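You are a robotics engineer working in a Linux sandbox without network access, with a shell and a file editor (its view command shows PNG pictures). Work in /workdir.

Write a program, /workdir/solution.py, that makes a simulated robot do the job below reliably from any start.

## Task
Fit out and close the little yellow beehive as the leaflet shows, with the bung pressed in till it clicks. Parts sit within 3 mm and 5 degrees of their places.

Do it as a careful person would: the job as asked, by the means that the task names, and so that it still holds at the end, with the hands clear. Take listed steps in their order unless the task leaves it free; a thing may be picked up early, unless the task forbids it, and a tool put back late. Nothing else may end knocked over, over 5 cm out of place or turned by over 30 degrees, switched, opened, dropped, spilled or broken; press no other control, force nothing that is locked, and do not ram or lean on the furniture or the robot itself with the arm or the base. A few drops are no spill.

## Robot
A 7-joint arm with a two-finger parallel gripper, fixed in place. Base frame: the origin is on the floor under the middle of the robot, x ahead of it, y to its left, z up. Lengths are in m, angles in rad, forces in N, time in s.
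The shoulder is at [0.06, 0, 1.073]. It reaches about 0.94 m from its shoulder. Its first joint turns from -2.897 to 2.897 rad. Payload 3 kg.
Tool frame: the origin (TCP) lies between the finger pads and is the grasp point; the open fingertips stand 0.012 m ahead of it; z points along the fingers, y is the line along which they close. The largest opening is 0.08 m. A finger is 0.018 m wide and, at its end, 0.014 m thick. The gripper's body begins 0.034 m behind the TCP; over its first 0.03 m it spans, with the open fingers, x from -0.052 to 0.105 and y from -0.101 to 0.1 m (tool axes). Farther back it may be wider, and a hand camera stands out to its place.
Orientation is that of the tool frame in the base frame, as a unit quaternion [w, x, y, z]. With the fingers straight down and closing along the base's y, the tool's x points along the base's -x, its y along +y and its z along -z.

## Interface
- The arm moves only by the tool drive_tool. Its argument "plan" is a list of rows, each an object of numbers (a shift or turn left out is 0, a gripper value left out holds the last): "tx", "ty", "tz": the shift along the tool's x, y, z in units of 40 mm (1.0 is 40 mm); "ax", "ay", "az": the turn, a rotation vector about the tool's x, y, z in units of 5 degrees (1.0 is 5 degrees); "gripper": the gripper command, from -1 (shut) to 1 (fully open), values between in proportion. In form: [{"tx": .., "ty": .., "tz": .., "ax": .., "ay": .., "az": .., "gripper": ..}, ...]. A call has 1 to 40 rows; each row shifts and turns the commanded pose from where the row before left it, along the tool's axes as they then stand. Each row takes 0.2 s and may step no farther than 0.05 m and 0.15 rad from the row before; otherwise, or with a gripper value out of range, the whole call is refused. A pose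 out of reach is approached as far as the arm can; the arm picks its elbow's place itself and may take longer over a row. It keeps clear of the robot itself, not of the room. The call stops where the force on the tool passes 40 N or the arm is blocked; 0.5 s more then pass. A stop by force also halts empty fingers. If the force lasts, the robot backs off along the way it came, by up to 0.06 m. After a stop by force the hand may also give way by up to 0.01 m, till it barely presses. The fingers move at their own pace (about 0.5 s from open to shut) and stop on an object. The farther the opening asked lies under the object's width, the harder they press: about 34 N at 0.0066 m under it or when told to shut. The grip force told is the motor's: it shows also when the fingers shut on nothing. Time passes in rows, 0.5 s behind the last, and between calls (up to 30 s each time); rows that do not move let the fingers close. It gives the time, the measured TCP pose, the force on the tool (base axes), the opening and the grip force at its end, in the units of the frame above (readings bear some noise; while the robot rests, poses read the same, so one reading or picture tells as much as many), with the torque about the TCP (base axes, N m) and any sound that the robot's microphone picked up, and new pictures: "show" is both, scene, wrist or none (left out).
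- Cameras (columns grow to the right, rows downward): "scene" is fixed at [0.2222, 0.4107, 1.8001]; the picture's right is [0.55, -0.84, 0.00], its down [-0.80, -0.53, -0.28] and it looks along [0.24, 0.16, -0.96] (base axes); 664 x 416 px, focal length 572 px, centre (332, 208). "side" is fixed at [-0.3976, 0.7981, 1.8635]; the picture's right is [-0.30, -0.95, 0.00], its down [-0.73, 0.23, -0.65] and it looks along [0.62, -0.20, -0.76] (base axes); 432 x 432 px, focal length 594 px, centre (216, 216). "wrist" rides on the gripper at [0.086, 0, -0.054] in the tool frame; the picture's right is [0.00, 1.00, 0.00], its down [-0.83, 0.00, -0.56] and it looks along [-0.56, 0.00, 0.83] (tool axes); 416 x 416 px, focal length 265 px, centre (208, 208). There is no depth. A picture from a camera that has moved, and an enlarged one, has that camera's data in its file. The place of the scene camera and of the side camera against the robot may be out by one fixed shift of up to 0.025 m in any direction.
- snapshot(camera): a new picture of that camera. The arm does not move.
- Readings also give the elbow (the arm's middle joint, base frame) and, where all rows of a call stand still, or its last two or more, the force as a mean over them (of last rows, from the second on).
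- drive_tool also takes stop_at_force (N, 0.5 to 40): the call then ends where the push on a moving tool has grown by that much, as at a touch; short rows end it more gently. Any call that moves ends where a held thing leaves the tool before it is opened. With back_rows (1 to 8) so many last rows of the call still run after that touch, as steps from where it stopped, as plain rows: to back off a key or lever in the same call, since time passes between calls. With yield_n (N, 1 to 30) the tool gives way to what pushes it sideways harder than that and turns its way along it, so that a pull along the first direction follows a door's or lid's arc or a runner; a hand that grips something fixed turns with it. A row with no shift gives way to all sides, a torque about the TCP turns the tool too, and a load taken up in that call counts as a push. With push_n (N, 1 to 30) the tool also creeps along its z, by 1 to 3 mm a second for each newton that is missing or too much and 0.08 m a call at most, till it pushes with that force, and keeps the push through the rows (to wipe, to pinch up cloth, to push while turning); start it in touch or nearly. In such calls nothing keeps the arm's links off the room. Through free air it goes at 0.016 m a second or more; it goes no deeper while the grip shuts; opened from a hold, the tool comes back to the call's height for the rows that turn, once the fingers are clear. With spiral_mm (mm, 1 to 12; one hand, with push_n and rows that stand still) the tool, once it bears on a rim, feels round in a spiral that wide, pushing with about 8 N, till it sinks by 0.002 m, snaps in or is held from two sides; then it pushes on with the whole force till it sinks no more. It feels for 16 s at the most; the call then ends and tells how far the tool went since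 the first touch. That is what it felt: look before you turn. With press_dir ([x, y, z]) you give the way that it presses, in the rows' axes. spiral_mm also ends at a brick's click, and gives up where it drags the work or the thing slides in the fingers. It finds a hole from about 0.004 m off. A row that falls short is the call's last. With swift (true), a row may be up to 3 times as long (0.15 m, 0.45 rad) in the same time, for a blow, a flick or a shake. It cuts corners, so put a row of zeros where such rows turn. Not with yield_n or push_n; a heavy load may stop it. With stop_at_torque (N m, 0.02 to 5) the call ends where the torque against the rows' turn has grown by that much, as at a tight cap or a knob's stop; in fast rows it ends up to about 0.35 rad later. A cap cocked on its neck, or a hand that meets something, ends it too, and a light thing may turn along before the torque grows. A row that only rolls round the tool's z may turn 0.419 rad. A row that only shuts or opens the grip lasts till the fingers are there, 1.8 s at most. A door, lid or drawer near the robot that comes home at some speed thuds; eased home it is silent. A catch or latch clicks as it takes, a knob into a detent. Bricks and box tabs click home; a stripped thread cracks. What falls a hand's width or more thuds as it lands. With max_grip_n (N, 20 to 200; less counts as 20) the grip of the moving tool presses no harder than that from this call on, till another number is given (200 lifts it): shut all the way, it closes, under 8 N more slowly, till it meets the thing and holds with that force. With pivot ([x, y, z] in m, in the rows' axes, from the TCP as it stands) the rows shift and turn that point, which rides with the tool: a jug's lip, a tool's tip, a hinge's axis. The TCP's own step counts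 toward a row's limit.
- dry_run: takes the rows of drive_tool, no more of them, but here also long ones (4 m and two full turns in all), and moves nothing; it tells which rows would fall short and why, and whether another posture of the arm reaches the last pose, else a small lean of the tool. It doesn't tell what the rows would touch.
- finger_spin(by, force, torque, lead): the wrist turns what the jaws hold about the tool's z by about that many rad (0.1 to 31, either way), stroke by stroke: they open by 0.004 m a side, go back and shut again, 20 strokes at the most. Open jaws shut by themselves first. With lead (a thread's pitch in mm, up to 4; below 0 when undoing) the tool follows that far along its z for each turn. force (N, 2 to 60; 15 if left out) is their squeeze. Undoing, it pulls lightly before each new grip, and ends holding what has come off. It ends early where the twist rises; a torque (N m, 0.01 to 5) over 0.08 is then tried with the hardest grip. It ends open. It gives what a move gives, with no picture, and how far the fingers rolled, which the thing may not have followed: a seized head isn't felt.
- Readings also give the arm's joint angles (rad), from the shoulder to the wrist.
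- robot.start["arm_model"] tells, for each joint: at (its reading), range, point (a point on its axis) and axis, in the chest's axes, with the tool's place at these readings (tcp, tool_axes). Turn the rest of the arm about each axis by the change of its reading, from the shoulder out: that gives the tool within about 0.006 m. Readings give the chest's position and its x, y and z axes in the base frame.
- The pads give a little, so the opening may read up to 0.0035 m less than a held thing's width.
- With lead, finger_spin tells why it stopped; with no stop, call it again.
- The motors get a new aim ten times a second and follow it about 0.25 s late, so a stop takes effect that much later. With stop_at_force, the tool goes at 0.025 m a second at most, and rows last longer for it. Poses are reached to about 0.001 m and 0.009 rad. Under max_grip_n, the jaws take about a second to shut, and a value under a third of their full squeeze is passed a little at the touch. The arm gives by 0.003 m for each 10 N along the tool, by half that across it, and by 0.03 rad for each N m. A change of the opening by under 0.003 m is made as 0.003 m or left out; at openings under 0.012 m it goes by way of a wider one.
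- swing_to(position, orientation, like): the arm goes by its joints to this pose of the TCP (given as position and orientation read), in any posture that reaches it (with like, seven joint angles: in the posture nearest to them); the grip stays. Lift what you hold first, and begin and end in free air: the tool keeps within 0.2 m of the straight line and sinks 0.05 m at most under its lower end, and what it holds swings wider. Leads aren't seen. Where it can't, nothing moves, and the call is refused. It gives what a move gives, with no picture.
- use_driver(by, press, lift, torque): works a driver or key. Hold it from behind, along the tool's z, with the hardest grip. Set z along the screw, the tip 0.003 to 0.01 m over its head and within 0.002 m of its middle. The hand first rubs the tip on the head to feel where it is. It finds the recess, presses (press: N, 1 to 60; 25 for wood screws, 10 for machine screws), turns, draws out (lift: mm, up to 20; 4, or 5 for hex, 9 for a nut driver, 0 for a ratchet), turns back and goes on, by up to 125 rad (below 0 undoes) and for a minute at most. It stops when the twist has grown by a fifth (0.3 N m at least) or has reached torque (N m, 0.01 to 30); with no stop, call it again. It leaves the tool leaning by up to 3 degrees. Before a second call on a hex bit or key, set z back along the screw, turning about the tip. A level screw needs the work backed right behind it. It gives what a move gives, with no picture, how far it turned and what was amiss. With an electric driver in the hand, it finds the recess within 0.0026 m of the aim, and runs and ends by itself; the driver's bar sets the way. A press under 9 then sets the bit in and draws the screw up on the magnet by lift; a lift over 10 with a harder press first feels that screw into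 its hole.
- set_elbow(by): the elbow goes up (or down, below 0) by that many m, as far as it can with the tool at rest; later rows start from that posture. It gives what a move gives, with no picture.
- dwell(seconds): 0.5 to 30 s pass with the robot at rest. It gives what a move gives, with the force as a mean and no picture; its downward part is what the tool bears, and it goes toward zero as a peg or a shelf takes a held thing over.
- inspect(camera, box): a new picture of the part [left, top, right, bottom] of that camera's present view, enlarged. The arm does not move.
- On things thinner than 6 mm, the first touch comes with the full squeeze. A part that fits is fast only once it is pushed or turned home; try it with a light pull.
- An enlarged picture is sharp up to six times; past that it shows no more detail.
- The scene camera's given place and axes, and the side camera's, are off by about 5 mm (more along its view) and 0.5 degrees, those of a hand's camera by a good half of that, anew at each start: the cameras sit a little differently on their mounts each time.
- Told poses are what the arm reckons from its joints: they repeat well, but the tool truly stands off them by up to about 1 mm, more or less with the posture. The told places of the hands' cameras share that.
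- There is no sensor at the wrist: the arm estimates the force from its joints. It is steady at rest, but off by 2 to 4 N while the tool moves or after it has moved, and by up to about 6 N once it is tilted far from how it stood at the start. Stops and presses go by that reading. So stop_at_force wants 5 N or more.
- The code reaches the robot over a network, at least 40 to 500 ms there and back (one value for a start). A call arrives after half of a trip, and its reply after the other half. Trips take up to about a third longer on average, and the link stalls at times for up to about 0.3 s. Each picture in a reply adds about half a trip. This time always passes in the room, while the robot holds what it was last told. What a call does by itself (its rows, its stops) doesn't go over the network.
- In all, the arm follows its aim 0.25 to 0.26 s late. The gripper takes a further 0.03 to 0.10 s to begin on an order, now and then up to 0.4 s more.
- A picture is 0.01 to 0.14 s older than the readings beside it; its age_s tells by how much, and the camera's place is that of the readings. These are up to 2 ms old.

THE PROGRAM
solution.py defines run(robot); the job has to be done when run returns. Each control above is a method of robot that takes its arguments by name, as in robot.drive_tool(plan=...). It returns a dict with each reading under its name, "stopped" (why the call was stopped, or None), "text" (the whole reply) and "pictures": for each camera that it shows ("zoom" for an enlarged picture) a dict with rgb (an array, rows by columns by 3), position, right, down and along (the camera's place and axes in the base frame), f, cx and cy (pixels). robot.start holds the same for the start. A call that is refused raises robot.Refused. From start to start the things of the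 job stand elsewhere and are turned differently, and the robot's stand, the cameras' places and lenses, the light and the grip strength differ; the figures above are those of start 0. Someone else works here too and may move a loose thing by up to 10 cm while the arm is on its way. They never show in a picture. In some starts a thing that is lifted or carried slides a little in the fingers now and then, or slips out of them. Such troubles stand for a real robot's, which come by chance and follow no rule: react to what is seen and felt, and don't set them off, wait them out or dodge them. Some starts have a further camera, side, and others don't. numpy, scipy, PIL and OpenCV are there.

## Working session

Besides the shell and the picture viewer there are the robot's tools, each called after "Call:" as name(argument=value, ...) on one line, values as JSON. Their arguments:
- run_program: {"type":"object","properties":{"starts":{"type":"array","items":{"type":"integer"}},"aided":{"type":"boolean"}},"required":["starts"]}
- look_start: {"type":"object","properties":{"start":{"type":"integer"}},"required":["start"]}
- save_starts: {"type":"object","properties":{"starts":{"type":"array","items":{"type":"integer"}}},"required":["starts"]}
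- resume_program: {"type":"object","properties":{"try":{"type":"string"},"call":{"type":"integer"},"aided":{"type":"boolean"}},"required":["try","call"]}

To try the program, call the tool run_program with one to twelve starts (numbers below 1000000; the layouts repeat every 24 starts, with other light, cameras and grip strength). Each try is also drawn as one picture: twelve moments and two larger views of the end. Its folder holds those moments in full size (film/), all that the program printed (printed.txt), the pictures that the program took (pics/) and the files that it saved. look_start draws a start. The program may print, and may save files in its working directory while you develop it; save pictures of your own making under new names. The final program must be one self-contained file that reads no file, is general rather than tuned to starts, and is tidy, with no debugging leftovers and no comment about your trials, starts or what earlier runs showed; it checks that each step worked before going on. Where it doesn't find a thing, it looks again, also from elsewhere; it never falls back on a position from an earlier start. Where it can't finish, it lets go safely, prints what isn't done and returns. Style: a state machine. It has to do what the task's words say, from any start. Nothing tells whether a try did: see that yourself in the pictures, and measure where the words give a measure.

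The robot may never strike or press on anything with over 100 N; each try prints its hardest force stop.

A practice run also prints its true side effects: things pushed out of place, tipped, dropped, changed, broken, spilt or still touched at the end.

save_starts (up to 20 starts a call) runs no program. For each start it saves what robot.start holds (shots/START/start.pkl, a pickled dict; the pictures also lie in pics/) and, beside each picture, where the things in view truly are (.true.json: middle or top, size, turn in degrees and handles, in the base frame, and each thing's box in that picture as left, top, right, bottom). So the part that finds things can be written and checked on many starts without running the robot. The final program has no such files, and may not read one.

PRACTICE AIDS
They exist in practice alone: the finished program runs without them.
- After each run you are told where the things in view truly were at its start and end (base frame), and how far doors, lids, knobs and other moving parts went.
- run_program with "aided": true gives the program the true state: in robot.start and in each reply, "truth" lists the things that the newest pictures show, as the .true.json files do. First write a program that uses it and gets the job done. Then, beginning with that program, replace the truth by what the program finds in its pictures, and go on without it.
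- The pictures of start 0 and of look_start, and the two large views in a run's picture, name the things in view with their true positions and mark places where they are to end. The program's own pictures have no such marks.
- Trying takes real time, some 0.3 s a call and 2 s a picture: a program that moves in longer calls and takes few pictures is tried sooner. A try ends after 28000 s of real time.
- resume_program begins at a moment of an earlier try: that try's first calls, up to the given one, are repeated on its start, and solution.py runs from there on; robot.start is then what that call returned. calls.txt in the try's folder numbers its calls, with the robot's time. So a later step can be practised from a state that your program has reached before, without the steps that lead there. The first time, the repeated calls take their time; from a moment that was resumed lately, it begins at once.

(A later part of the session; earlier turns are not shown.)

Call:
run_program(starts=[0], aided=true)

```text
start 0: the program ran to its end; ended at 69 s after 47 calls; force stops 0; side effects: none; picture: runs/007_start0/film.png
truly, at the start (base frame, m): comb frame middle [0.63, 0.496, 0.797], turned -40.0 degrees; comb frame middle [0.666, 0.465, 0.797], turned -40.0 degrees; comb frame middle [0.702, 0.435, 0.797], turned -40.0 degrees; comb frame middle [0.738, 0.404, 0.797], turned -40.0 degrees; queen excluder middle [0.501, 0.398, 0.789], turned -42.0 degrees; bee feeder middle [0.539, 0.309, 0.784], turned -51.0 degrees; entrance block middle [0.663, 0.28, 0.751], turned 172.0 degrees; crown board middle [0.305, 0.816, 0.75], turned -43.0 degrees; hive roof middle [0.169, 0.736, 0.768], turned -44.0 degrees; feed hole bung middle [0.586,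 0.236, 0.749], turned -123.0 degrees; excluder holder middle [0.503, 0.396, 0.751], turned -42.0 degrees; mating hive body middle [0.443, 0.585, 0.79], turned -45.0 degrees; frame holder middle [0.684, 0.45, 0.79], turned -40.0 degrees
truly, at the end (base frame, m): comb frame middle [0.63, 0.496, 0.797], turned -40.0 degrees; comb frame middle [0.666, 0.465, 0.797], turned -40.0 degrees; comb frame middle [0.702, 0.435, 0.797], turned -40.0 degrees; comb frame middle [0.738, 0.404, 0.797], turned -40.0 degrees; queen excluder middle [0.501, 0.398, 0.789], turned -42.0 degrees; bee feeder middle [0.539, 0.309, 0.784], turned -51.0 degrees; entrance block middle [0.663, 0.28, 0.751], turned 172.0 degrees; crown board middle [0.305, 0.816, 0.75], turned -43.0 degrees; hive roof middle [0.169, 0.736, 0.768], turned -44.0 degrees; feed hole bung middle [0.586, 0.236, 0.749], turned -123.0 degrees; excluder holder middle [0.503, 0.396, 0.751], turned -42.0 degrees; mating hive body middle [0.443, 0.585, 0.79], turned -45.0 degrees; frame holder middle [0.684, 0.45, 0.79], turned -40.0 degrees; beehive leaflet middle [0.625, 0.766, 0.873], turned -45.0 degrees
0.08 0.42] [-1.7, 2.3, 0.4] None
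y-.2 [ 0.6 -0.1  0.1] [0.01 0.08 0.42] [-1.7, 2.4, 0.5] None
y-.2 [0.7 0.  0.1] [0.01 0.08 0.42] [-1.7, 2.3, 0.5] None
dn3 [ 1.  -0.  -0.3] [0.01 0.08 0.42] [-1.6, 2.0, 1.4] None
dn3 [ 0.6 -0.   0.1] [0.01 0.08 0.42] [-1.6, 0.8, 0.8] None
dn3 [ 0.5  0.2 -0.2] [0.   0.08 0.52] [-0.8, 1.5, 0.9] None
dn3 [ 0.5 -0.1  0.2] [0.01 0.08 0.42] [0.4, 1.3, 0.2] None
dn3 [ 0.6 -0.2 -0.5] [0.01 0.08 0.42] [-0.2, 1.0, -0.6] None
dn3 [ 0.4 -0.1  0.1] [0.01 0.08 0.42] [0.1, 2.1, 0.3] None
dn20 [ 1.  -0.3  0.1] [0.01 0.08 0.42] [-1.1, 0.7, 0.6] None
dn20 [ 1.3 -0.3  0.1] [0.01 0.08 0.42] [-0.1, 0.7, 1.3] None
dn20 [1.4 0.  0.4] [0.01 0.08 0.42] [-0.7, 1.7, -0.3] None
rest [1.4 0.  0.2] [0.01 0.08 0.42] [-0.7, 1.8, -0.2] None
rest [1.4 0.  0.2] [0.01 0.08 0.42] [-0.7, 1.7, -0.2] None
rest [1.4 0.  0.2] [0.01 0.08 0.42] [-0.7, 1.7, -0.2] None
up20 [0.2 0.1 0.2] [ 0.05 -0.03  0.42] [-1.0, -0.6, -0.9] None
up20 [ 0.5 -0.5  0.3] [0.01 0.08 0.42] [-2.0, 0.1, 1.1] None
up20 [1.1 0.3 0.3] [0.   0.08 0.52] [-0.7, -0.1, -0.3] None
dn20slow [ 1.4 -0.1  0.3] [0.01 0.08 0.42] [-1.6, 1.9, -0.8] None
dn20slow [2.3 0.4 1.1] [0.01 0.08 0.42] [-2.1, 0.1, 1.3] None
dn20slow [ 2.  -0.5  1.4] [0.01 0.08 0.42] [-0.9, 0.5, 0.6] None
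grip 0 0.0 23.4 [-0.9, 0.5, 0.7] None [0.3015 0.4517 0.8212]
go [0.33 0.45 0.78] err mm [0.2 0.1 0.8] rot deg [-0.0658  0.0333  0.0961] F [0.1, 1.4, -0.8] w 0.0 stop None q [0.988, 0.476, 0.007, 2.375, -0.307, 0.126, -2.634] t 51.4
stopped in row 1: the force on the tool changed by as much as was asked; the commanded pose now lies on the row's line, as far along as the tool got [0.3308 0.45   0.7537] [-9.6, -12.6, 28.1]
rest [ 0.1 -0.1  0. ] [-0.01 -0.07 -0.1 ] [-4.0, 0.1, 0.0] None
rest [ 0.1 -0.1  0. ] [-0.01 -0.07 -0.1 ] [-3.8, 0.3, -0.1] None
up10 [ 0.1 -0.2  0.6] [-0.05  0.04 -0.1 ] [-1.0, 0.7, 0.1] None
stopped in row 7: the force on the tool changed by as much as was asked; the commanded pose now lies on the row's line, as far along as the tool got [0.3303 0.45   0.7535] [-0.7, -0.3, -1.6]
up10 [0.1 0.1 0.6] [-0.05  0.04 -0.1 ] [-0.9, 1.7, 0.3] None
stopped in row 24: the force on the tool changed by as much as was asked; the commanded pose now lies on the row's line, as far along as the tool got [0.3305 0.4499 0.7535] [-0.4, 1.9, 0.6]
press3 [ 0.5 -0.1 -3. ] [-0.05  0.04 -0.1 ] [-1.4, 0.0, 7.3] None
press3 [ 1.  -0.1 -5.9] [-0.05  0.04 -0.1 ] [-2.7, -2.4, 15.0] None
up20 [0.4 0.1 0.4] [-0.01 -0.07 -0.1 ] [-1.3, 2.3, 0.5] None
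```

```bash
cd /workdir; head -28 $(ls -d runs/* | tail -1)/printed.txt | cut -c1-560
```

```text
go [0.3  0.45 0.9 ] err mm [ 0.5  1.  -0.4] rot deg [ 0.0455 -0.157  -0.2716] F [-0.8, 1.2, 0.5] w 0.08 stop None q [0.925, 0.127, 0.15, 2.473, -0.187, 0.379, -2.686] t 8.0
[0.1232, 0.104, 1.376]
clock: 9.0 | position: [0.3005, 0.4509, 0.9001] | orientation: [-0.034, 0.922, 0.378, 0.081] | force: [-1.1, 0.7, 0.8] | ft_torque: [-0.1, -0.1, -0.12] | width: 0.08 | gripper_force: 0.1 | joint angles: [0.925, 0.127, 0.15, 2.473, -0.185, 0.379, -2.683] | elbow: [0.1232, 0.104, 1.376] | out of reach, approached as far as the arm can: row 1 | chest position: [0.0002, -0.0001, 1.073] | chest axes: [[1.0, 0.0, 0.0], [0.0, 1.0, 0.0], [0.0, 0.0, 1.0]]
y+.2 [ 1.  -0.5  0.2] [0.01 0.08 0.42] [-1.1, 0.7, 0.9] None
y+.2 [0.5 0.3 0.4] [0.01 0.08 0.42] [-1.4, 1.9, 0.8] None
y+.2 [0.6 0.  0.4] [0.01 0.08 0.42] [-1.4, 1.9, 0.8] None
y+.2 [ 0.6 -0.2  0.4] [0.01 0.08 0.42] [-1.4, 1.9, 0.8] None
y+.2 [ 0.6 -0.4  0.4] [0.01 0.08 0.42] [-1.5, 1.8, 0.7] None
y+.2 [ 0.6 -0.6  0.4] [0.01 0.08 0.42] [-1.4, 1.9, 0.7] None
y+.2 [0.3 0.2 0.1] [0.01 0.08 0.42] [-1.3, 2.3, 0.5] None
y+.2 [ 0.3 -0.   0.1] [0.01 0.08 0.42] [-1.3, 2.3, 0.4] None
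y-.2 [0.2 0.1 0.1] [0.01 0.08 0.42] [-1.2, 2.4, 0.4] None
y-.2 [0.2 0.3 0.1] [0.01 0.08 0.42] [-1.2, 2.3, 0.4] None
y-.2 [ 0.6 -0.6  0.1] [0.01 0.08 0.42] [-1.7, 2.3, 0.6] None
y-.2 [ 0.6 -0.3  0.1] [0.01 0.08 0.42] [-1.7, 2.3, 0.4] None
y-.2 [ 0.6 -0.1  0.1] [0.01 0.08 0.42] [-1.7, 2.4, 0.5] None
y-.2 [0.7 0.  0.1] [0.01 0.08 0.42] [-1.7, 2.3, 0.5] None
dn3 [ 1.  -0.  -0.3] [0.01 0.08 0.42] [-1.6, 2.0, 1.4] None
dn3 [ 0.6 -0.   0.1] [0.01 0.08 0.42] [-1.6, 0.8, 0.8] None
dn3 [ 0.5  0.2 -0.2] [0.   0.08 0.52] [-0.8, 1.5, 0.9] None
dn3 [ 0.5 -0.1  0.2] [0.01 0.08 0.42] [0.4, 1.3, 0.2] None
dn3 [ 0.6 -0.2 -0.5] [0.01 0.08 0.42] [-0.2, 1.0, -0.6] None
dn3 [ 0.4 -0.1  0.1] [0.01 0.08 0.42] [0.1, 2.1, 0.3] None
dn20 [ 1.  -0.3  0.1] [0.01 0.08 0.42] [-1.1, 0.7, 0.6] None
dn20 [ 1.3 -0.3  0.1] [0.01 0.08 0.42] [-0.1, 0.7, 1.3] None
dn20 [1.4 0.  0.4] [0.01 0.08 0.42] [-0.7, 1.7, -0.3] None
rest [1.4 0.  0.2] [0.01 0.08 0.42] [-0.7, 1.8, -0.2] None
rest [1.4 0.  0.2] [0.01 0.08 0.42] [-0.7, 1.7, -0.2] None
```

```bash
cd /workdir; ls; ls src dev runs; cat src/10_geometry.py src/20_shapes.py
```

```text
dev
pics
runs
shots
solution.py
src
start0
dev:
base.py
dimfit.py
e1.py
e2.py
e3.py
e4.py
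load.py
mont.py
tools.py

runs:
002_start0
003_start0
004_start0
005_start0
007_start0

src:
10_geometry.py
20_shapes.py
30_vision.py
import itertools

import cv2
import numpy as np
from scipy import fft, ndimage
from scipy.spatial.transform import Rotation

MM = 1e-3
DEG = np.pi / 180


# ----------------------------------------------------------------------------
# Poses (4 x 4 matrices) and boxes ([low corner, high corner])
# ----------------------------------------------------------------------------

def pose(rotation=None, position=(0, 0, 0)):
    T = np.eye(4)
    if rotation is not None:
        T[:3, :3] = rotation
    T[:3, 3] = position
    return T


def shift(x=0.0, y=0.0, z=0.0):
    return pose(None, (x, y, z))


def turn(x=0.0, y=0.0, z=0.0):
    return pose(Rotation.from_rotvec([x, y, z]).as_matrix())


def upright(position, yaw):
    return shift(*position) @ turn(z=yaw)


def inverse(T):
    return pose(T[:3, :3].T, -T[:3, :3].T @ T[:3, 3])


def apply(T, points):
    return np.asarray(points) @ T[:3, :3].T + T[:3, 3]


def yaw_of(T):
    return np.arctan2(T[1, 0], T[0, 0])


def lean_of(T):
    return np.arccos(np.clip(T[2, 2], -1, 1))


def rotvec(R):
    return Rotation.from_matrix(R).as_rotvec()


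def wrap(angle, period=2 * np.pi):
    return (angle + period / 2) % period - period / 2


def nudged(T, axes, change):
    """T after a shift and a turn (six numbers) along and about the frame `axes`."""
    return axes @ shift(*change[:3]) @ turn(*change[3:]) @ inverse(axes) @ T


def offset(T, reference):
    """Shift and turn (six numbers) of T in the frame `reference`."""
    relative = inverse(reference) @ T
    return np.r_[relative[:3, 3], rotvec(relative[:3, :3])]


def between(A, B, share):
    """The pose that share of the way from A to B."""
    rotation = turn(*share * rotvec(A[:3, :3].T @ B[:3, :3]))[:3, :3]
    return pose(A[:3, :3] @ rotation, A[:3, 3] + share * (B[:3, 3] - A[:3, 3]))


def boxes_mm(*spans):
    """Boxes from rows of (x0, x1, y0, y1, z0, z1) in mm."""
    spans = np.sort(np.array(spans, float).reshape(-1, 3, 2), axis=2)
    return spans.transpose(0, 2, 1) * MM


def hidden(points, eye, boxes):
    """Which points have one of the boxes between them and the eye."""
    ray = eye - points
    ray = np.where(np.abs(ray) < 1e-9, 1e-9, ray)[:, None]
    low = (boxes[None, :, 0] + 2e-5 - points[:, None]) / ray
    high = (boxes[None, :, 1] - 2e-5 - points[:, None]) / ray
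    enter, leave = np.minimum(low, high).max(2), np.maximum(low, high).min(2)
    return ((enter < leave) & (leave > 0) & (enter < 1)).any(1)


def gap(pose_a, boxes_a, pose_b, boxes_b):
    """Least distance between two sets of boxes by separating axes (below 0: they overlap)."""
    A, B = pose_a[:3, :3].T, pose_b[:3, :3].T
    axes = np.vstack([A, B, np.cross(A[:, None], B[None]).reshape(9, 3)])
    length = np.linalg.norm(axes, axis=1)
    axes = axes[length > 1e-3] / length[length > 1e-3, None]
    middle_a = apply(pose_a, boxes_a.mean(1)) @ axes.T
    middle_b = apply(pose_b, boxes_b.mean(1)) @ axes.T
    half_a = (boxes_a[:, 1] - boxes_a[:, 0]) / 2 @ np.abs(A @ axes.T)
    half_b = (boxes_b[:, 1] - boxes_b[:, 0]) / 2 @ np.abs(B @ axes.T)
    apart = np.abs(middle_a[:, None] - middle_b[None]) - half_a[:, None] - half_b[None]
    return apart.max(2).min()


def distance(points, T, boxes):
    """Distance of each point from a set of boxes."""
    local = apply(inverse(T), points)[:, None]
    outside = np.maximum(np.maximum(boxes[None, :, 0] - local, local - boxes[None, :, 1]), 0)
    return np.linalg.norm(outside, axis=2).min(1)


# ----------------------------------------------------------------------------
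# The kit. Each shape has its origin under its middle, z up; measures are in mm.
# ----------------------------------------------------------------------------

class Shape:
    """A body made of boxes, with points along its edges and the coloured face it is found by.

    rings: round edges as (radius, height). face: a level face as (colour, height, outline),
    the outline being a radius or a list of (x0, x1, y0, y1). hull: its boxes for collisions.
    """

    def __init__(self, spans, face=None, rings=(), hull=None, step=3.0, straight_edges=True):
        self.boxes = boxes_mm(*spans)
        self.hull = self.boxes if hull is None else boxes_mm(*hull)
        self.face = face
        self.low, self.high = self.hull[:, 0].min(0), self.hull[:, 1].max(0)
        self.middle = (self.low + self.high) / 2
        self.radius = np.linalg.norm(self.high - self.low) / 2
        edges = list(self._box_edges(step * MM)) if straight_edges else []
        for radius, height in rings:
            angle = np.arange(0, 2 * np.pi, step / 2 / radius)
            c, s, zero = np.cos(angle), np.sin(angle), np.zeros_like(angle)
            edges.append((np.c_[radius * c, radius * s, zero + height] * MM, np.c_[-s, c, zero],
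                          np.full(len(angle), height == max(h for _, h in rings))))
        self.points, self.tangents, self.on_top = (np.concatenate(part) for part in zip(*edges))

    def _box_edges(self, step):
        """Points, directions and a 'bounds a top face' mark for the outer edges of the boxes."""
        unit = np.eye(3)
        for box, along, i, j in itertools.product(self.boxes, range(3), (0, 1), (0, 1)):
            u, v = (along + 1) % 3, (along + 2) % 3
            count = max(1, int((box[1, along] - box[0, along]) / step))
            share = np.outer((np.arange(count) + 0.5) / count, unit[along]) + i * unit[u] + j * unit[v]
            points = box[0] + share * (box[1] - box[0])
            filled = 0
            for du, dv in itertools.product((-5e-5, 5e-5), repeat=2):
                probe = (points + du * unit[u] + dv * unit[v])[:, None]
                filled += ((probe > self.boxes[:, 0]) & (probe < self.boxes[:, 1])).all(2).any(1)
            keep = filled == 1
            yield points[keep], np.tile(unit[along], (keep.sum(), 1)), share[keep, 2] == 1


NOTCH_X = (22, -12, -46, -80)       # frame notches along the hive
SLOT_X = 46                         # excluder slot
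CRADLE = (-30, -73)                 # the entrance block's place on the landing board
RACK_X = (-70.5, -23.5, 23.5, 70.5)  # frame notches along the frame holder


def notched_walls(half_length, floor, notches, half_width):
    """The two long walls of the hive or the frame holder, with notches for the frames' lugs."""
    cuts = sorted(x + side * half_width for x in notches for side in (-1, 1))
    ends = [-half_length] + cuts + [half_length]
    spans = []
    for s in (-1, 1):
        spans.append((-half_length, half_length, s * 55.7, s * 60, floor, 100))
        for k, (a, b) in enumerate(zip(ends, ends[1:])):
            spans.append((a, b, s * 48, s * 55.7, floor, 91 if k % 2 else 100))
    return spans


def hive_shape():
    walls = notched_walls(109, 10, NOTCH_X, 8.65)
    spans = [span for span in walls if not (span[0] > 0 and span[1] == 109)]
    x = CRADLE[0]
    for s in (-1, 1):
        spans += [(NOTCH_X[0] + 8.65, SLOT_X - 3, s * 48, s * 55.7, 10, 100),
                  (SLOT_X - 3, SLOT_X + 3, s * 52, s * 55.7, 10, 100),
                  (SLOT_X + 3, 109, s * 48, s * 55.7, 10, 100),
                  (s * 97, s * 109, -48, 48, 10, 100),
                  (x + s * 26, x + s * 32.7, -89.7, -60, 10, 15.7)]
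    spans += [(-109, 109, -60, 60, 0, 10), (x - 45, x + 45, -96, -60, 0, 10),
              (x - 26, x + 26, -89.7, -86, 10, 12.6)]
    rim = [(-109, 109, 48, 60), (-109, 109, -60, -48), (-109, -97, -60, 60), (97, 109, -60, 60)]
    return Shape(spans, ("yellow", 100, rim),
                 hull=[(-109, 109, -60, 60, 0, 100), (x - 45, x + 45, -96, -60, 0, 16)])


HIVE = hive_shape()
RACK = Shape(notched_walls(90, 8, RACK_X, 8.65) + [(-90, 90, -60, 60, 0, 8)],
             ("pale", 100, [(-90, 90, 48, 60), (-90, 90, -60, -48)]),
             hull=[(-90, 90, -60, 60, 0, 100)])
STAND = Shape([(-24, 24, -60, 60, 0, 22)], ("pale", 22, [(-24, 24, -60, 60)]))
EXCLUDER = Shape([(-2, 2, -51, 51, 0, 88)], ("white", 88, [(-2, 2, -51, 51)]), step=2.0)
FEEDER = Shape([(-20.5, 20.5, -45, 45, 0, 3), (-20.5, -18.2, -45, 45, 3, 68), (18.2, 20.5, -45, 45, 3, 68),
                (-18.2, 18.2, -45, -42.7, 3, 68), (-18.2, 18.2, 42.7, 45, 3, 68), (-17.7, 17.7, -6, 6, 3, 88)],
               ("blue", 55, [(-21, 21, -45, 45)]), hull=[(-21, 21, -45.5, 45.5, 0, 68), (-18, 18, -6, 6, 68, 88)])
FRAME = Shape([(-8, 8, -55, 55, 76, 84), (-4, 4, -44, 44, 0, 76)], ("pale", 84, [(-8, 8, -55, 55)]), step=2.0)
BLOCK = Shape([(-25, -7, -12, 12, 0, 22), (7, 25, -12, 12, 0, 22), (-7, 7, -12, 12, 8, 22)],
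              ("red", 18, [(-25, 25, -12, 12)]), hull=[(-25, 25, -12, 12, 0, 22)], step=1.5)
BOARD = Shape([(-109, 109, -60, 60, 0, 6), (-56, -42, -56, 56, 6, 20), (42, 56, -56, 56, 6, 20)],
              ("pale", 6, [(-109, 109, -60, 60)]), rings=[(13.4, 6.05)])
BUNG = Shape([(-17, 17, -7, 7, 6, 17.4), (-7, 7, -17, 17, 6, 17.4), (-13, 13, -13, 13, 6, 17.4)],
             ("tan", 17, 18.5), rings=[(18.4, 17.5), (18.5, 6)], hull=[(-19, 19, -19, 19, 0, 17.5)],
             straight_edges=False)
ROOF = Shape([(-120.5, 120.5, -71.5, 71.5, 0, 35), (-49.7, 49.7, -9.8, 9.8, 35, 56)],
             ("white", 35, [(-120.5, 120.5, -71.5, 71.5)]))
```

```bash
cd /workdir; cat src/30_vision.py; cat dev/load.py dev/base.py dev/mont.py
```

```text
# ----------------------------------------------------------------------------
# Seeing: colour finds a thing roughly, its edges give the exact pose
# ----------------------------------------------------------------------------

# For each colour, the mix of red, green and blue in which it stands out from the table.
COLOURS = {"yellow": (0, 1, -1), "pale": (0, 0.6, 0), "tan": (0, 1, 0), "white": (0, 0, 0.5),
           "blue": (-1, 0, 1), "red": (1, -1.4, 0)}
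ON_TABLE = np.array([5 * MM, 5 * MM, 0.3 * MM, 0.1 * DEG, 0.1 * DEG, 5 * DEG])


def sample(image, pixels):
    pixels = (pixels - 0.5).astype(np.float32)
    return cv2.remap(image, pixels[..., 0], pixels[..., 1], cv2.INTER_LINEAR, borderMode=cv2.BORDER_REPLICATE)


class View:
    """One picture with its camera. `cover` lists (pose, boxes) of what is known to block the view."""

    def __init__(self, picture, mount=np.eye(4), cover=()):
        axes = np.array([picture["right"], picture["down"], picture["along"]], float).T
        self.told = pose(Rotation.from_matrix(axes).as_matrix(), picture["position"])
        self.camera = self.told @ mount
        self.f = picture["f"]
        self.centre = np.array([picture["cx"], picture["cy"]])
        self.image = cv2.GaussianBlur(np.asarray(picture["rgb"], np.float32), (0, 0), 0.8)
        self.size = np.array(self.image.shape[1::-1])
        self.cover = list(cover)
        gx, gy = (cv2.Sobel(self.image, cv2.CV_32F, *order) / 8 for order in ((1, 0), (0, 1)))
        xx, yy, xy = (gx * gx).sum(2), (gy * gy).sum(2), (gx * gy).sum(2)
        slope = np.sqrt(xx + yy)
        self.grain = 1.0 + 1.5 * np.percentile(slope, 40)
        crest = slope > 0.75 * cv2.dilate(slope, np.ones((3, 3)))
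        strength = crest * slope ** 2 / (slope ** 2 + (2 * self.grain) ** 2)
        self.edges = np.dstack([xx - yy, 2 * xy]) * (strength / (slope ** 2 + 1e-6))[..., None]

    @property
    def eye(self):
        return self.camera[:3, 3]

    def project(self, points):
        local = apply(inverse(self.camera), points)
        return self.centre + self.f * local[..., :2] / np.maximum(local[..., 2:], 1e-3)

    def shows(self, points, others=()):
        """Which points lie in the picture with nothing known before them."""
        pixels = self.project(points)
        seen = ((pixels > 4) & (pixels < self.size - 4)).all(1)
        for T, boxes in [*self.cover, *others]:
            if seen.any():
                back = inverse(T)
                seen[seen] = ~hidden(apply(back, points[seen]), apply(back, self.eye), boxes)
        return seen


class Outline:
    """The edges of a shape at a pose as one view should show them."""

    def __init__(self, shape, T, view, others=()):
        points = apply(T, shape.points)
        pixels = view.project(points)
        directions = shape.tangents @ T[:3, :3].T
        along = (view.project(points + MM * directions) - pixels) / MM
        scale = view.f / np.linalg.norm(points - view.eye, axis=1)
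        length = np.linalg.norm(along, axis=1)
        keep = view.shows(points, [(T, shape.boxes), *others]) & (length > 0.3 * scale)
        self.view, self.on_top, self.directions = view, shape.on_top[keep], directions[keep]
        self.points, self.pixels, self.scale = points[keep], pixels[keep], scale[keep]
        self.tangents = along[keep] / length[keep, None]
        self.normals = self.tangents[:, ::-1] * [-1, 1]
        self.share_seen = keep[shape.on_top].mean()

    def measure(self, reach):
        """How far (pixels) the picture's edge lies from each point, within `reach` (m), and its weight."""
        width = np.clip(reach * self.scale, 2.0, 30.0)[:, None]
        steps = np.arange(-np.ceil(width.max()) - 1.5, np.ceil(width.max()) + 1.6, 0.5)
        line = self.pixels[:, None] + steps[None, :, None] * self.normals[:, None]
        profile = sum(sample(self.view.image, line + k * self.tangents[:, None]) for k in (-2, 0, 2)) / 3
        slope = np.linalg.norm(profile[:, 4:] - profile[:, :-4], axis=2) / 2
        before, here, after, steps = slope[:, :-2], slope[:, 1:-1], slope[:, 2:], steps[3:-3]
        peaks = (here > before) & (here >= after) & (np.abs(steps) <= width) & (here > self.view.grain)
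        merit = peaks * np.sqrt(here) * np.exp(-(steps / width) ** 2)
        best = np.arange(len(merit)), merit.argmax(1)
        curve = np.minimum(before[best] - 2 * here[best] + after[best], -1e-6)
        miss = steps[best[1]] + np.clip(0.25 * (before[best] - after[best]) / curve, -0.25, 0.25)
        return miss, peaks[best] * np.minimum(here[best] / (4 * self.view.grain), 1)

    def equations(self, reach, *frames):
        """Weighted linear equations for small motions of the points in each of the frames."""
        miss, weight = self.measure(reach)
        doubt = np.maximum(0.25 * reach * self.scale, 0.5)
        weight = np.sqrt(weight / (1 + (miss / doubt) ** 2) ** 2) / doubt * 0.25
        local = apply(inverse(self.view.camera), self.points)
        inward = -(self.normals * local[:, :2]).sum(1) / local[:, 2]
        pull = np.c_[self.normals, inward] * (self.view.f / local[:, 2:]) @ self.view.camera[:3, :3].T
        blocks = []
        for axes in frames:
            force = pull @ axes[:3, :3]
            blocks.append(np.c_[force, np.cross(apply(inverse(axes), self.points), force)] * weight[:, None])
        return blocks, miss * weight

    def support(self):
        """The share of the top edges that the picture shows where they should be."""
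        if self.on_top.sum() < 12:
            return 0.0
        miss, weight = self.measure(0.6 * MM)
        close = np.abs(miss) < np.maximum(0.5 * MM * self.scale, 0.9)
        return float((close * np.minimum(2 * weight, 1))[self.on_top].mean())


def middle_axes(shape, T):
    return T @ shift(*shape.middle)


def fit(shape, T, views, spread, reach=2 * MM, axes=None, others=()):
    """Pull the shape's edges onto the pictures'; `spread` says how freely it moves in `axes`."""
    axes = middle_axes(shape, T) if axes is None else axes
    start, change = T, np.zeros(6)
    for width in np.maximum(reach * np.array([1, 1, 0.7, 0.5, 0.35, 0.25, 0.25]), 0.5 * MM):
        normal, pull = np.diag(1 / spread ** 2), -change / spread ** 2
        for view in views:
            outline = Outline(shape, T, view, others)
            if len(outline.points):
                (rows,), miss = outline.equations(width, axes)
                normal, pull = normal + rows.T @ rows, pull + rows.T @ miss
        change = change + np.linalg.solve(normal, pull)
        T = nudged(start, axes, change)
    return T


def support(shape, T, views, others=()):
    """How well the views bear the pose out (0 to 1), each by how much of the shape it shows."""
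    outlines = [Outline(shape, T, view, others) for view in views]
    seen = np.array([outline.share_seen for outline in outlines])
    return float(seen @ [outline.support() for outline in outlines] / max(seen.sum(), 0.15))


def scan(shape, T, view, spans, axes=None, others=(), keep=3):
    """The best few poses on a grid round T; `spans` gives (half range, step) for each of six motions, or None."""
    axes = middle_axes(shape, T) if axes is None else axes
    outline = Outline(shape, T, view, others)
    if len(outline.points) < 12:
        return []
    pick = np.unique(np.linspace(0, len(outline.points) - 1, 160).astype(int))
    ranges = [np.arange(-round(s[0] / s[1]), round(s[0] / s[1]) + 1) * s[1] if s else np.zeros(1) for s in spans]
    coarse = max(s[1] for s in spans[:3] if s) * np.median(outline.scale)
    edges = cv2.GaussianBlur(view.edges, (0, 0), max(0.45 * coarse, 0.7))
    shifts = np.array(list(itertools.product(*ranges[:3])))
    turns = np.array(list(itertools.product(*ranges[3:])))
    ends = [apply(inverse(axes), outline.points[pick] + k * outline.directions[pick]) for k in (0, MM)]
    scores = []
    for angles in turns:
        points, ahead = (apply(axes @ turn(*angles), end) for end in ends)
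        along = view.project(ahead) - view.project(points)
        double = 2 * np.arctan2(along[:, 1], along[:, 0])
        pixels = view.project(points[None] + (shifts @ axes[:3, :3].T)[:, None])
        found = sample(edges, pixels) * ((pixels > 0) & (pixels < view.size)).all(2, keepdims=True)
        agree = -(found[..., 0] * np.cos(double) + found[..., 1] * np.sin(double))
        scores.append(np.maximum(agree, 0) @ np.where(outline.on_top[pick], 1.0, 0.5))
    scores = np.array(scores).reshape([len(r) for r in ranges[3:] + ranges[:3]])
    peaks = np.argwhere(scores == ndimage.maximum_filter(scores, 3, mode="nearest"))
    peaks = peaks[np.argsort(-scores[tuple(peaks.T)])[:keep]]
    return [nudged(T, axes, np.array([r[i] for r, i in zip(ranges, np.roll(peak, 3))])) for peak in peaks]


def track(shape, T, views, spans, spread=ON_TABLE, axes=None, others=()):
    """The best pose near T, and its support."""
    view = max(views, key=lambda v: Outline(shape, T, v, others).share_seen * np.sqrt(v.f))
    reach = max(s[1] for s in spans[:3] if s)
    poses = [fit(shape, guess, views, spread, reach, axes, others) for guess in scan(shape, T, view, spans, axes, others)]
    return max(((P, support(shape, P, views, others)) for P in poses), key=lambda r: r[1], default=(T, 0.0))


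def level_spans(shape, reach, angle, step=2 * MM):
    """Search spans for a thing that stands on something level."""
    lever = np.linalg.norm((shape.high - shape.low)[:2]) / 2
    return [(reach, step), (reach, step), None, None, None, (angle, 1.3 * step / lever) if angle else None]


def face_masks(outline, yaw, cell, half):
    """Weights for the means over a face and over a band round it."""
    grid = np.arange(-half, half + 1) * cell / MM
    x = grid[:, None] * np.cos(yaw) + grid[None] * np.sin(yaw)
    y = grid[None] * np.cos(yaw) - grid[:, None] * np.sin(yaw)
    if np.isscalar(outline):
        depth = np.hypot(x, y) - outline
    else:
        depth = np.min([np.max([x0 - x, x - x1, y0 - y, y - y1], axis=0) for x0, x1, y0, y1 in outline], axis=0)
    inside = np.clip(0.5 - depth * MM / cell, 0, 1)
    band = (depth > 2) & (depth < 11)
    return np.float32(inside / inside.sum()), np.float32(band / band.sum())


def spot(shape, view, floor, middle, radius, others=(), keep=4):
    """Likely upright poses of the shape on the level `floor` within `radius` of `middle`, with scores."""
    colour, height, outline = shape.face
    cell = (3.5 if shape.radius > 0.08 else 2.5) * MM
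    half = int(np.ceil((shape.radius + 12 * MM) / cell))
    count = fft.next_fast_len(2 * (int(radius / cell) + half), real=True)
    line = (np.arange(count) - count // 2) * cell
    x, y = np.meshgrid(middle[0] + line, middle[1] + line, indexing="ij")
    points = np.dstack([x, y, np.full_like(x, floor + height * MM)])
    coarse = points[1::3, 1::3]
    seen = view.shows(coarse.reshape(-1, 3), others).reshape(coarse.shape[:2])
    seen = cv2.resize(np.float32(seen), (count, count), interpolation=cv2.INTER_NEAREST) > 0
    if not seen.any():
        return []
    tone = sample(view.image @ np.float32(COLOURS[colour]), view.project(points))
    tone = (tone - np.median(tone[seen])) * seen
    plain, squared = fft.rfft2(tone), fft.rfft2(tone ** 2)
    yaws = [0.0] if np.isscalar(outline) else np.arange(0, np.pi, min(10 * DEG, 8 * MM / shape.radius))
    best, best_yaw = np.full(x.shape, -np.inf), np.zeros(x.shape)
    for yaw in yaws:
        inside, band = (fft.rfft2(mask, x.shape).conj() for mask in face_masks(outline, yaw, cell, half))
        a, b, power = (fft.irfft2(s, x.shape) for s in (plain * inside, plain * band, squared * (inside + band) / 2))
        score = (a - b) / 2 / np.sqrt(np.maximum(power - (a + b) ** 2 / 4, 0) + 8 ** 2)
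        best_yaw[score > best] = yaw
        best = np.maximum(best, score)
    best, best_yaw = (np.roll(image, (half, half), (0, 1)) for image in (best, best_yaw))
    best[np.hypot(x - middle[0], y - middle[1]) > radius] = 0
    peaks = np.argwhere((best == ndimage.maximum_filter(best, 11)) & (best > 0.25))
    peaks = peaks[np.argsort(-best[tuple(peaks.T)])[:keep]]
    return [(upright((x[i, j], y[i, j], floor), best_yaw[i, j]), float(best[i, j])) for i, j in peaks]


import glob,sys
_src=''.join(open(f).read() for f in sorted(glob.glob('/workdir/src/*.py')))
open('/tmp/sol_mod.py','w').write(_src)
sys.path.insert(0,'/tmp')
from sol_mod import *
from mont import mont
import pickle,json,time
np.set_printoptions(precision=4,suppress=True,linewidth=200)
def draw(view,items,k=1):
    im=np.clip(view.image,0,255).astype(np.uint8).copy()
    if k!=1: im=cv2.resize(im,None,fx=k,fy=k,interpolation=cv2.INTER_CUBIC)
    for it in items:
        o=Outline(it[0],it[1],view,it[2] if len(it)>2 else ())
        if not len(o.points): continue
        m,w=o.measure(0.6*MM)
        for u,mm,ww,sc in zip(o.pixels,m,w,o.scale):
            ok=ww>0.1 and abs(mm)<max(.5*MM*sc,.9)
            im[int(u[1]*k),int(u[0]*k)]=(0,255,0) if ok else (255,0,255)
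    return im
import numpy as np, pickle, math
from scipy.spatial.transform import Rotation as Rot
np.set_printoptions(precision=4,suppress=True,linewidth=200)
def q2R(q): return Rot.from_quat([q[1],q[2],q[3],q[0]]).as_matrix()
def R2q(R):
    q=Rot.from_matrix(R).as_quat(); return [float(q[3]),float(q[0]),float(q[1]),float(q[2])]
def down(psi,tilt=0.0):
    h=np.array([np.cos(psi),np.sin(psi),0]);u=np.array([0,0,1.])
    x=h*np.cos(tilt)+u*np.sin(tilt); z=-u*np.cos(tilt)+h*np.sin(tilt)
    return np.stack([x,np.cross(z,x),z],1)
def Rz(a): return Rot.from_rotvec([0,0,a]).as_matrix()
D=np.pi/180
class Arm:
    def __init__(s,robot):
        s.r=robot; s.last=robot.start; s.log=[]; s.truth={}
        s.note(robot.start)
    def note(s,r):
        if 'position' in r: s.last=r
        if r.get('truth'): s.tr=r['truth']
        return r
    @property
    def p(s): return np.array(s.last['position'])
    @property
    def R(s): return q2R(s.last['orientation'])
    def rows(s,p0,R0,p1,R1,step=0.04,ang=0.12,n=None):
        rv=Rot.from_matrix(R0.T@R1).as_rotvec()
        n=n or max(1,int(np.ceil(max(np.linalg.norm(p1-p0)/step,np.linalg.norm(rv)/ang))))
        out=[];R=R0;dR=Rot.from_rotvec(rv/n).as_matrix()
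        for i in range(n):
            t=R.T@(p1-p0)/n/0.04; a=rv/n/(5*D)
            out.append(dict(tx=float(t[0]),ty=float(t[1]),tz=float(t[2]),ax=float(a[0]),ay=float(a[1]),az=float(a[2])))
            R=R@dR
        return out
    def go(s,p,R=None,step=0.04,ang=0.12,grip=None,verbose=True,**kw):
        R=s.R if R is None else R; p=np.array(p,float)
        rows=s.rows(s.p,s.R,p,R,step,ang)
        if grip is not None: rows[0]['gripper']=float(np.clip(grip/0.04-1,-1,1))
        for i in range(0,len(rows),40):
            r=s.note(s.r.drive_tool(plan=rows[i:i+40],**kw))
            if r['stopped']: break
        if verbose: print('go',p,'err mm',(s.p-p)*1000,'rot deg',Rot.from_matrix(s.R@R.T).as_rotvec()/D,'F',r['force'],'w',r['width'],'stop',r['stopped'],'q',r['joint angles'],'t',r['clock'])
        return r
    def grip(s,w,**kw):
        r=s.note(s.r.drive_tool(plan=[dict(gripper=float(np.clip(w/0.04-1,-1,1)))],**kw))
        print('grip',w,r['width'],r['gripper_force'],r['force'],r['stopped'],s.p); return r
    def shot(s,cam,box=None,tag=''):
        r=s.r.snapshot(camera=cam) if box is None else s.r.inspect(camera=cam,box=[float(b) for b in box])
        if r.get('truth'): s.tr=r['truth']
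        pic=dict(list(r['pictures'].values())[0]); pic.update(tag=tag,cam=cam,p=s.p,R=s.R,truth=r.get('truth'),width=s.last['width'])
        s.log.append(pic); return pic
    def zoom_at(s,cam,P,rad,tag=''):
        if cam=='wrist':
            c=s.p+s.R@np.array([0.087,0,-0.0547]); A=np.array([[0,1,0],[-.829,0,-.56],[-.56,0,.829]])@s.R.T; f=265.1;cx=cy=208;W=H=416
        else:
            k=s.r.start['pictures'][cam]; c=k['position'];A=np.array([k['right'],k['down'],k['along']]);f=k['f'];cx=k['cx'];cy=k['cy'];H,W=k['rgb'].shape[:2]
        v=A@(np.array(P)-c); u=cx+f*v[0]/v[2]; w=cy+f*v[1]/v[2]; r=min(f*rad/v[2],H/2); rx=r*W/H
        u=np.clip(u,rx,W-rx); w=np.clip(w,r,H-r)
        return s.shot(cam,[u-rx,w-r,u+rx,w+r],tag)
    def save(s): pickle.dump(s.log,open('log.pkl','wb'))
    def thing(s,name,lst=None): return [t for t in (lst or s.r.start['truth']) if t['name']==name]
CAMP=np.array([0.087,0,-0.0547])
def viewpose(P,psi,tilt,dist,up=10*D):
    R=down(psi,tilt); ang=34.1*D-up
    d=R@np.array([-np.sin(ang),0,np.cos(ang)])
    return np.array(P)-d*dist-R@CAMP,R
def loc(t,v):
    return np.array(t['centre'])+Rz(t['yaw']*D)@np.array(v)
import sys
from PIL import Image
def mont(files,out,cols=2,h=None):
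    ims=[Image.open(f).convert('RGB') if isinstance(f,str) else Image.fromarray(f) for f in files]
    if h: ims=[i.resize((int(i.width*h/i.height),h),Image.LANCZOS) for i in ims]
    w=max(i.width for i in ims);hh=max(i.height for i in ims)
    W=Image.new('RGB',(w*min(cols,len(ims)),hh*((len(ims)+cols-1)//cols)))
    for k,i in enumerate(ims): W.paste(i,((k%cols)*w,(k//cols)*hh))
    W.save(out)
if __name__=='__main__': mont(sys.argv[3:],sys.argv[1],int(sys.argv[2]))
```

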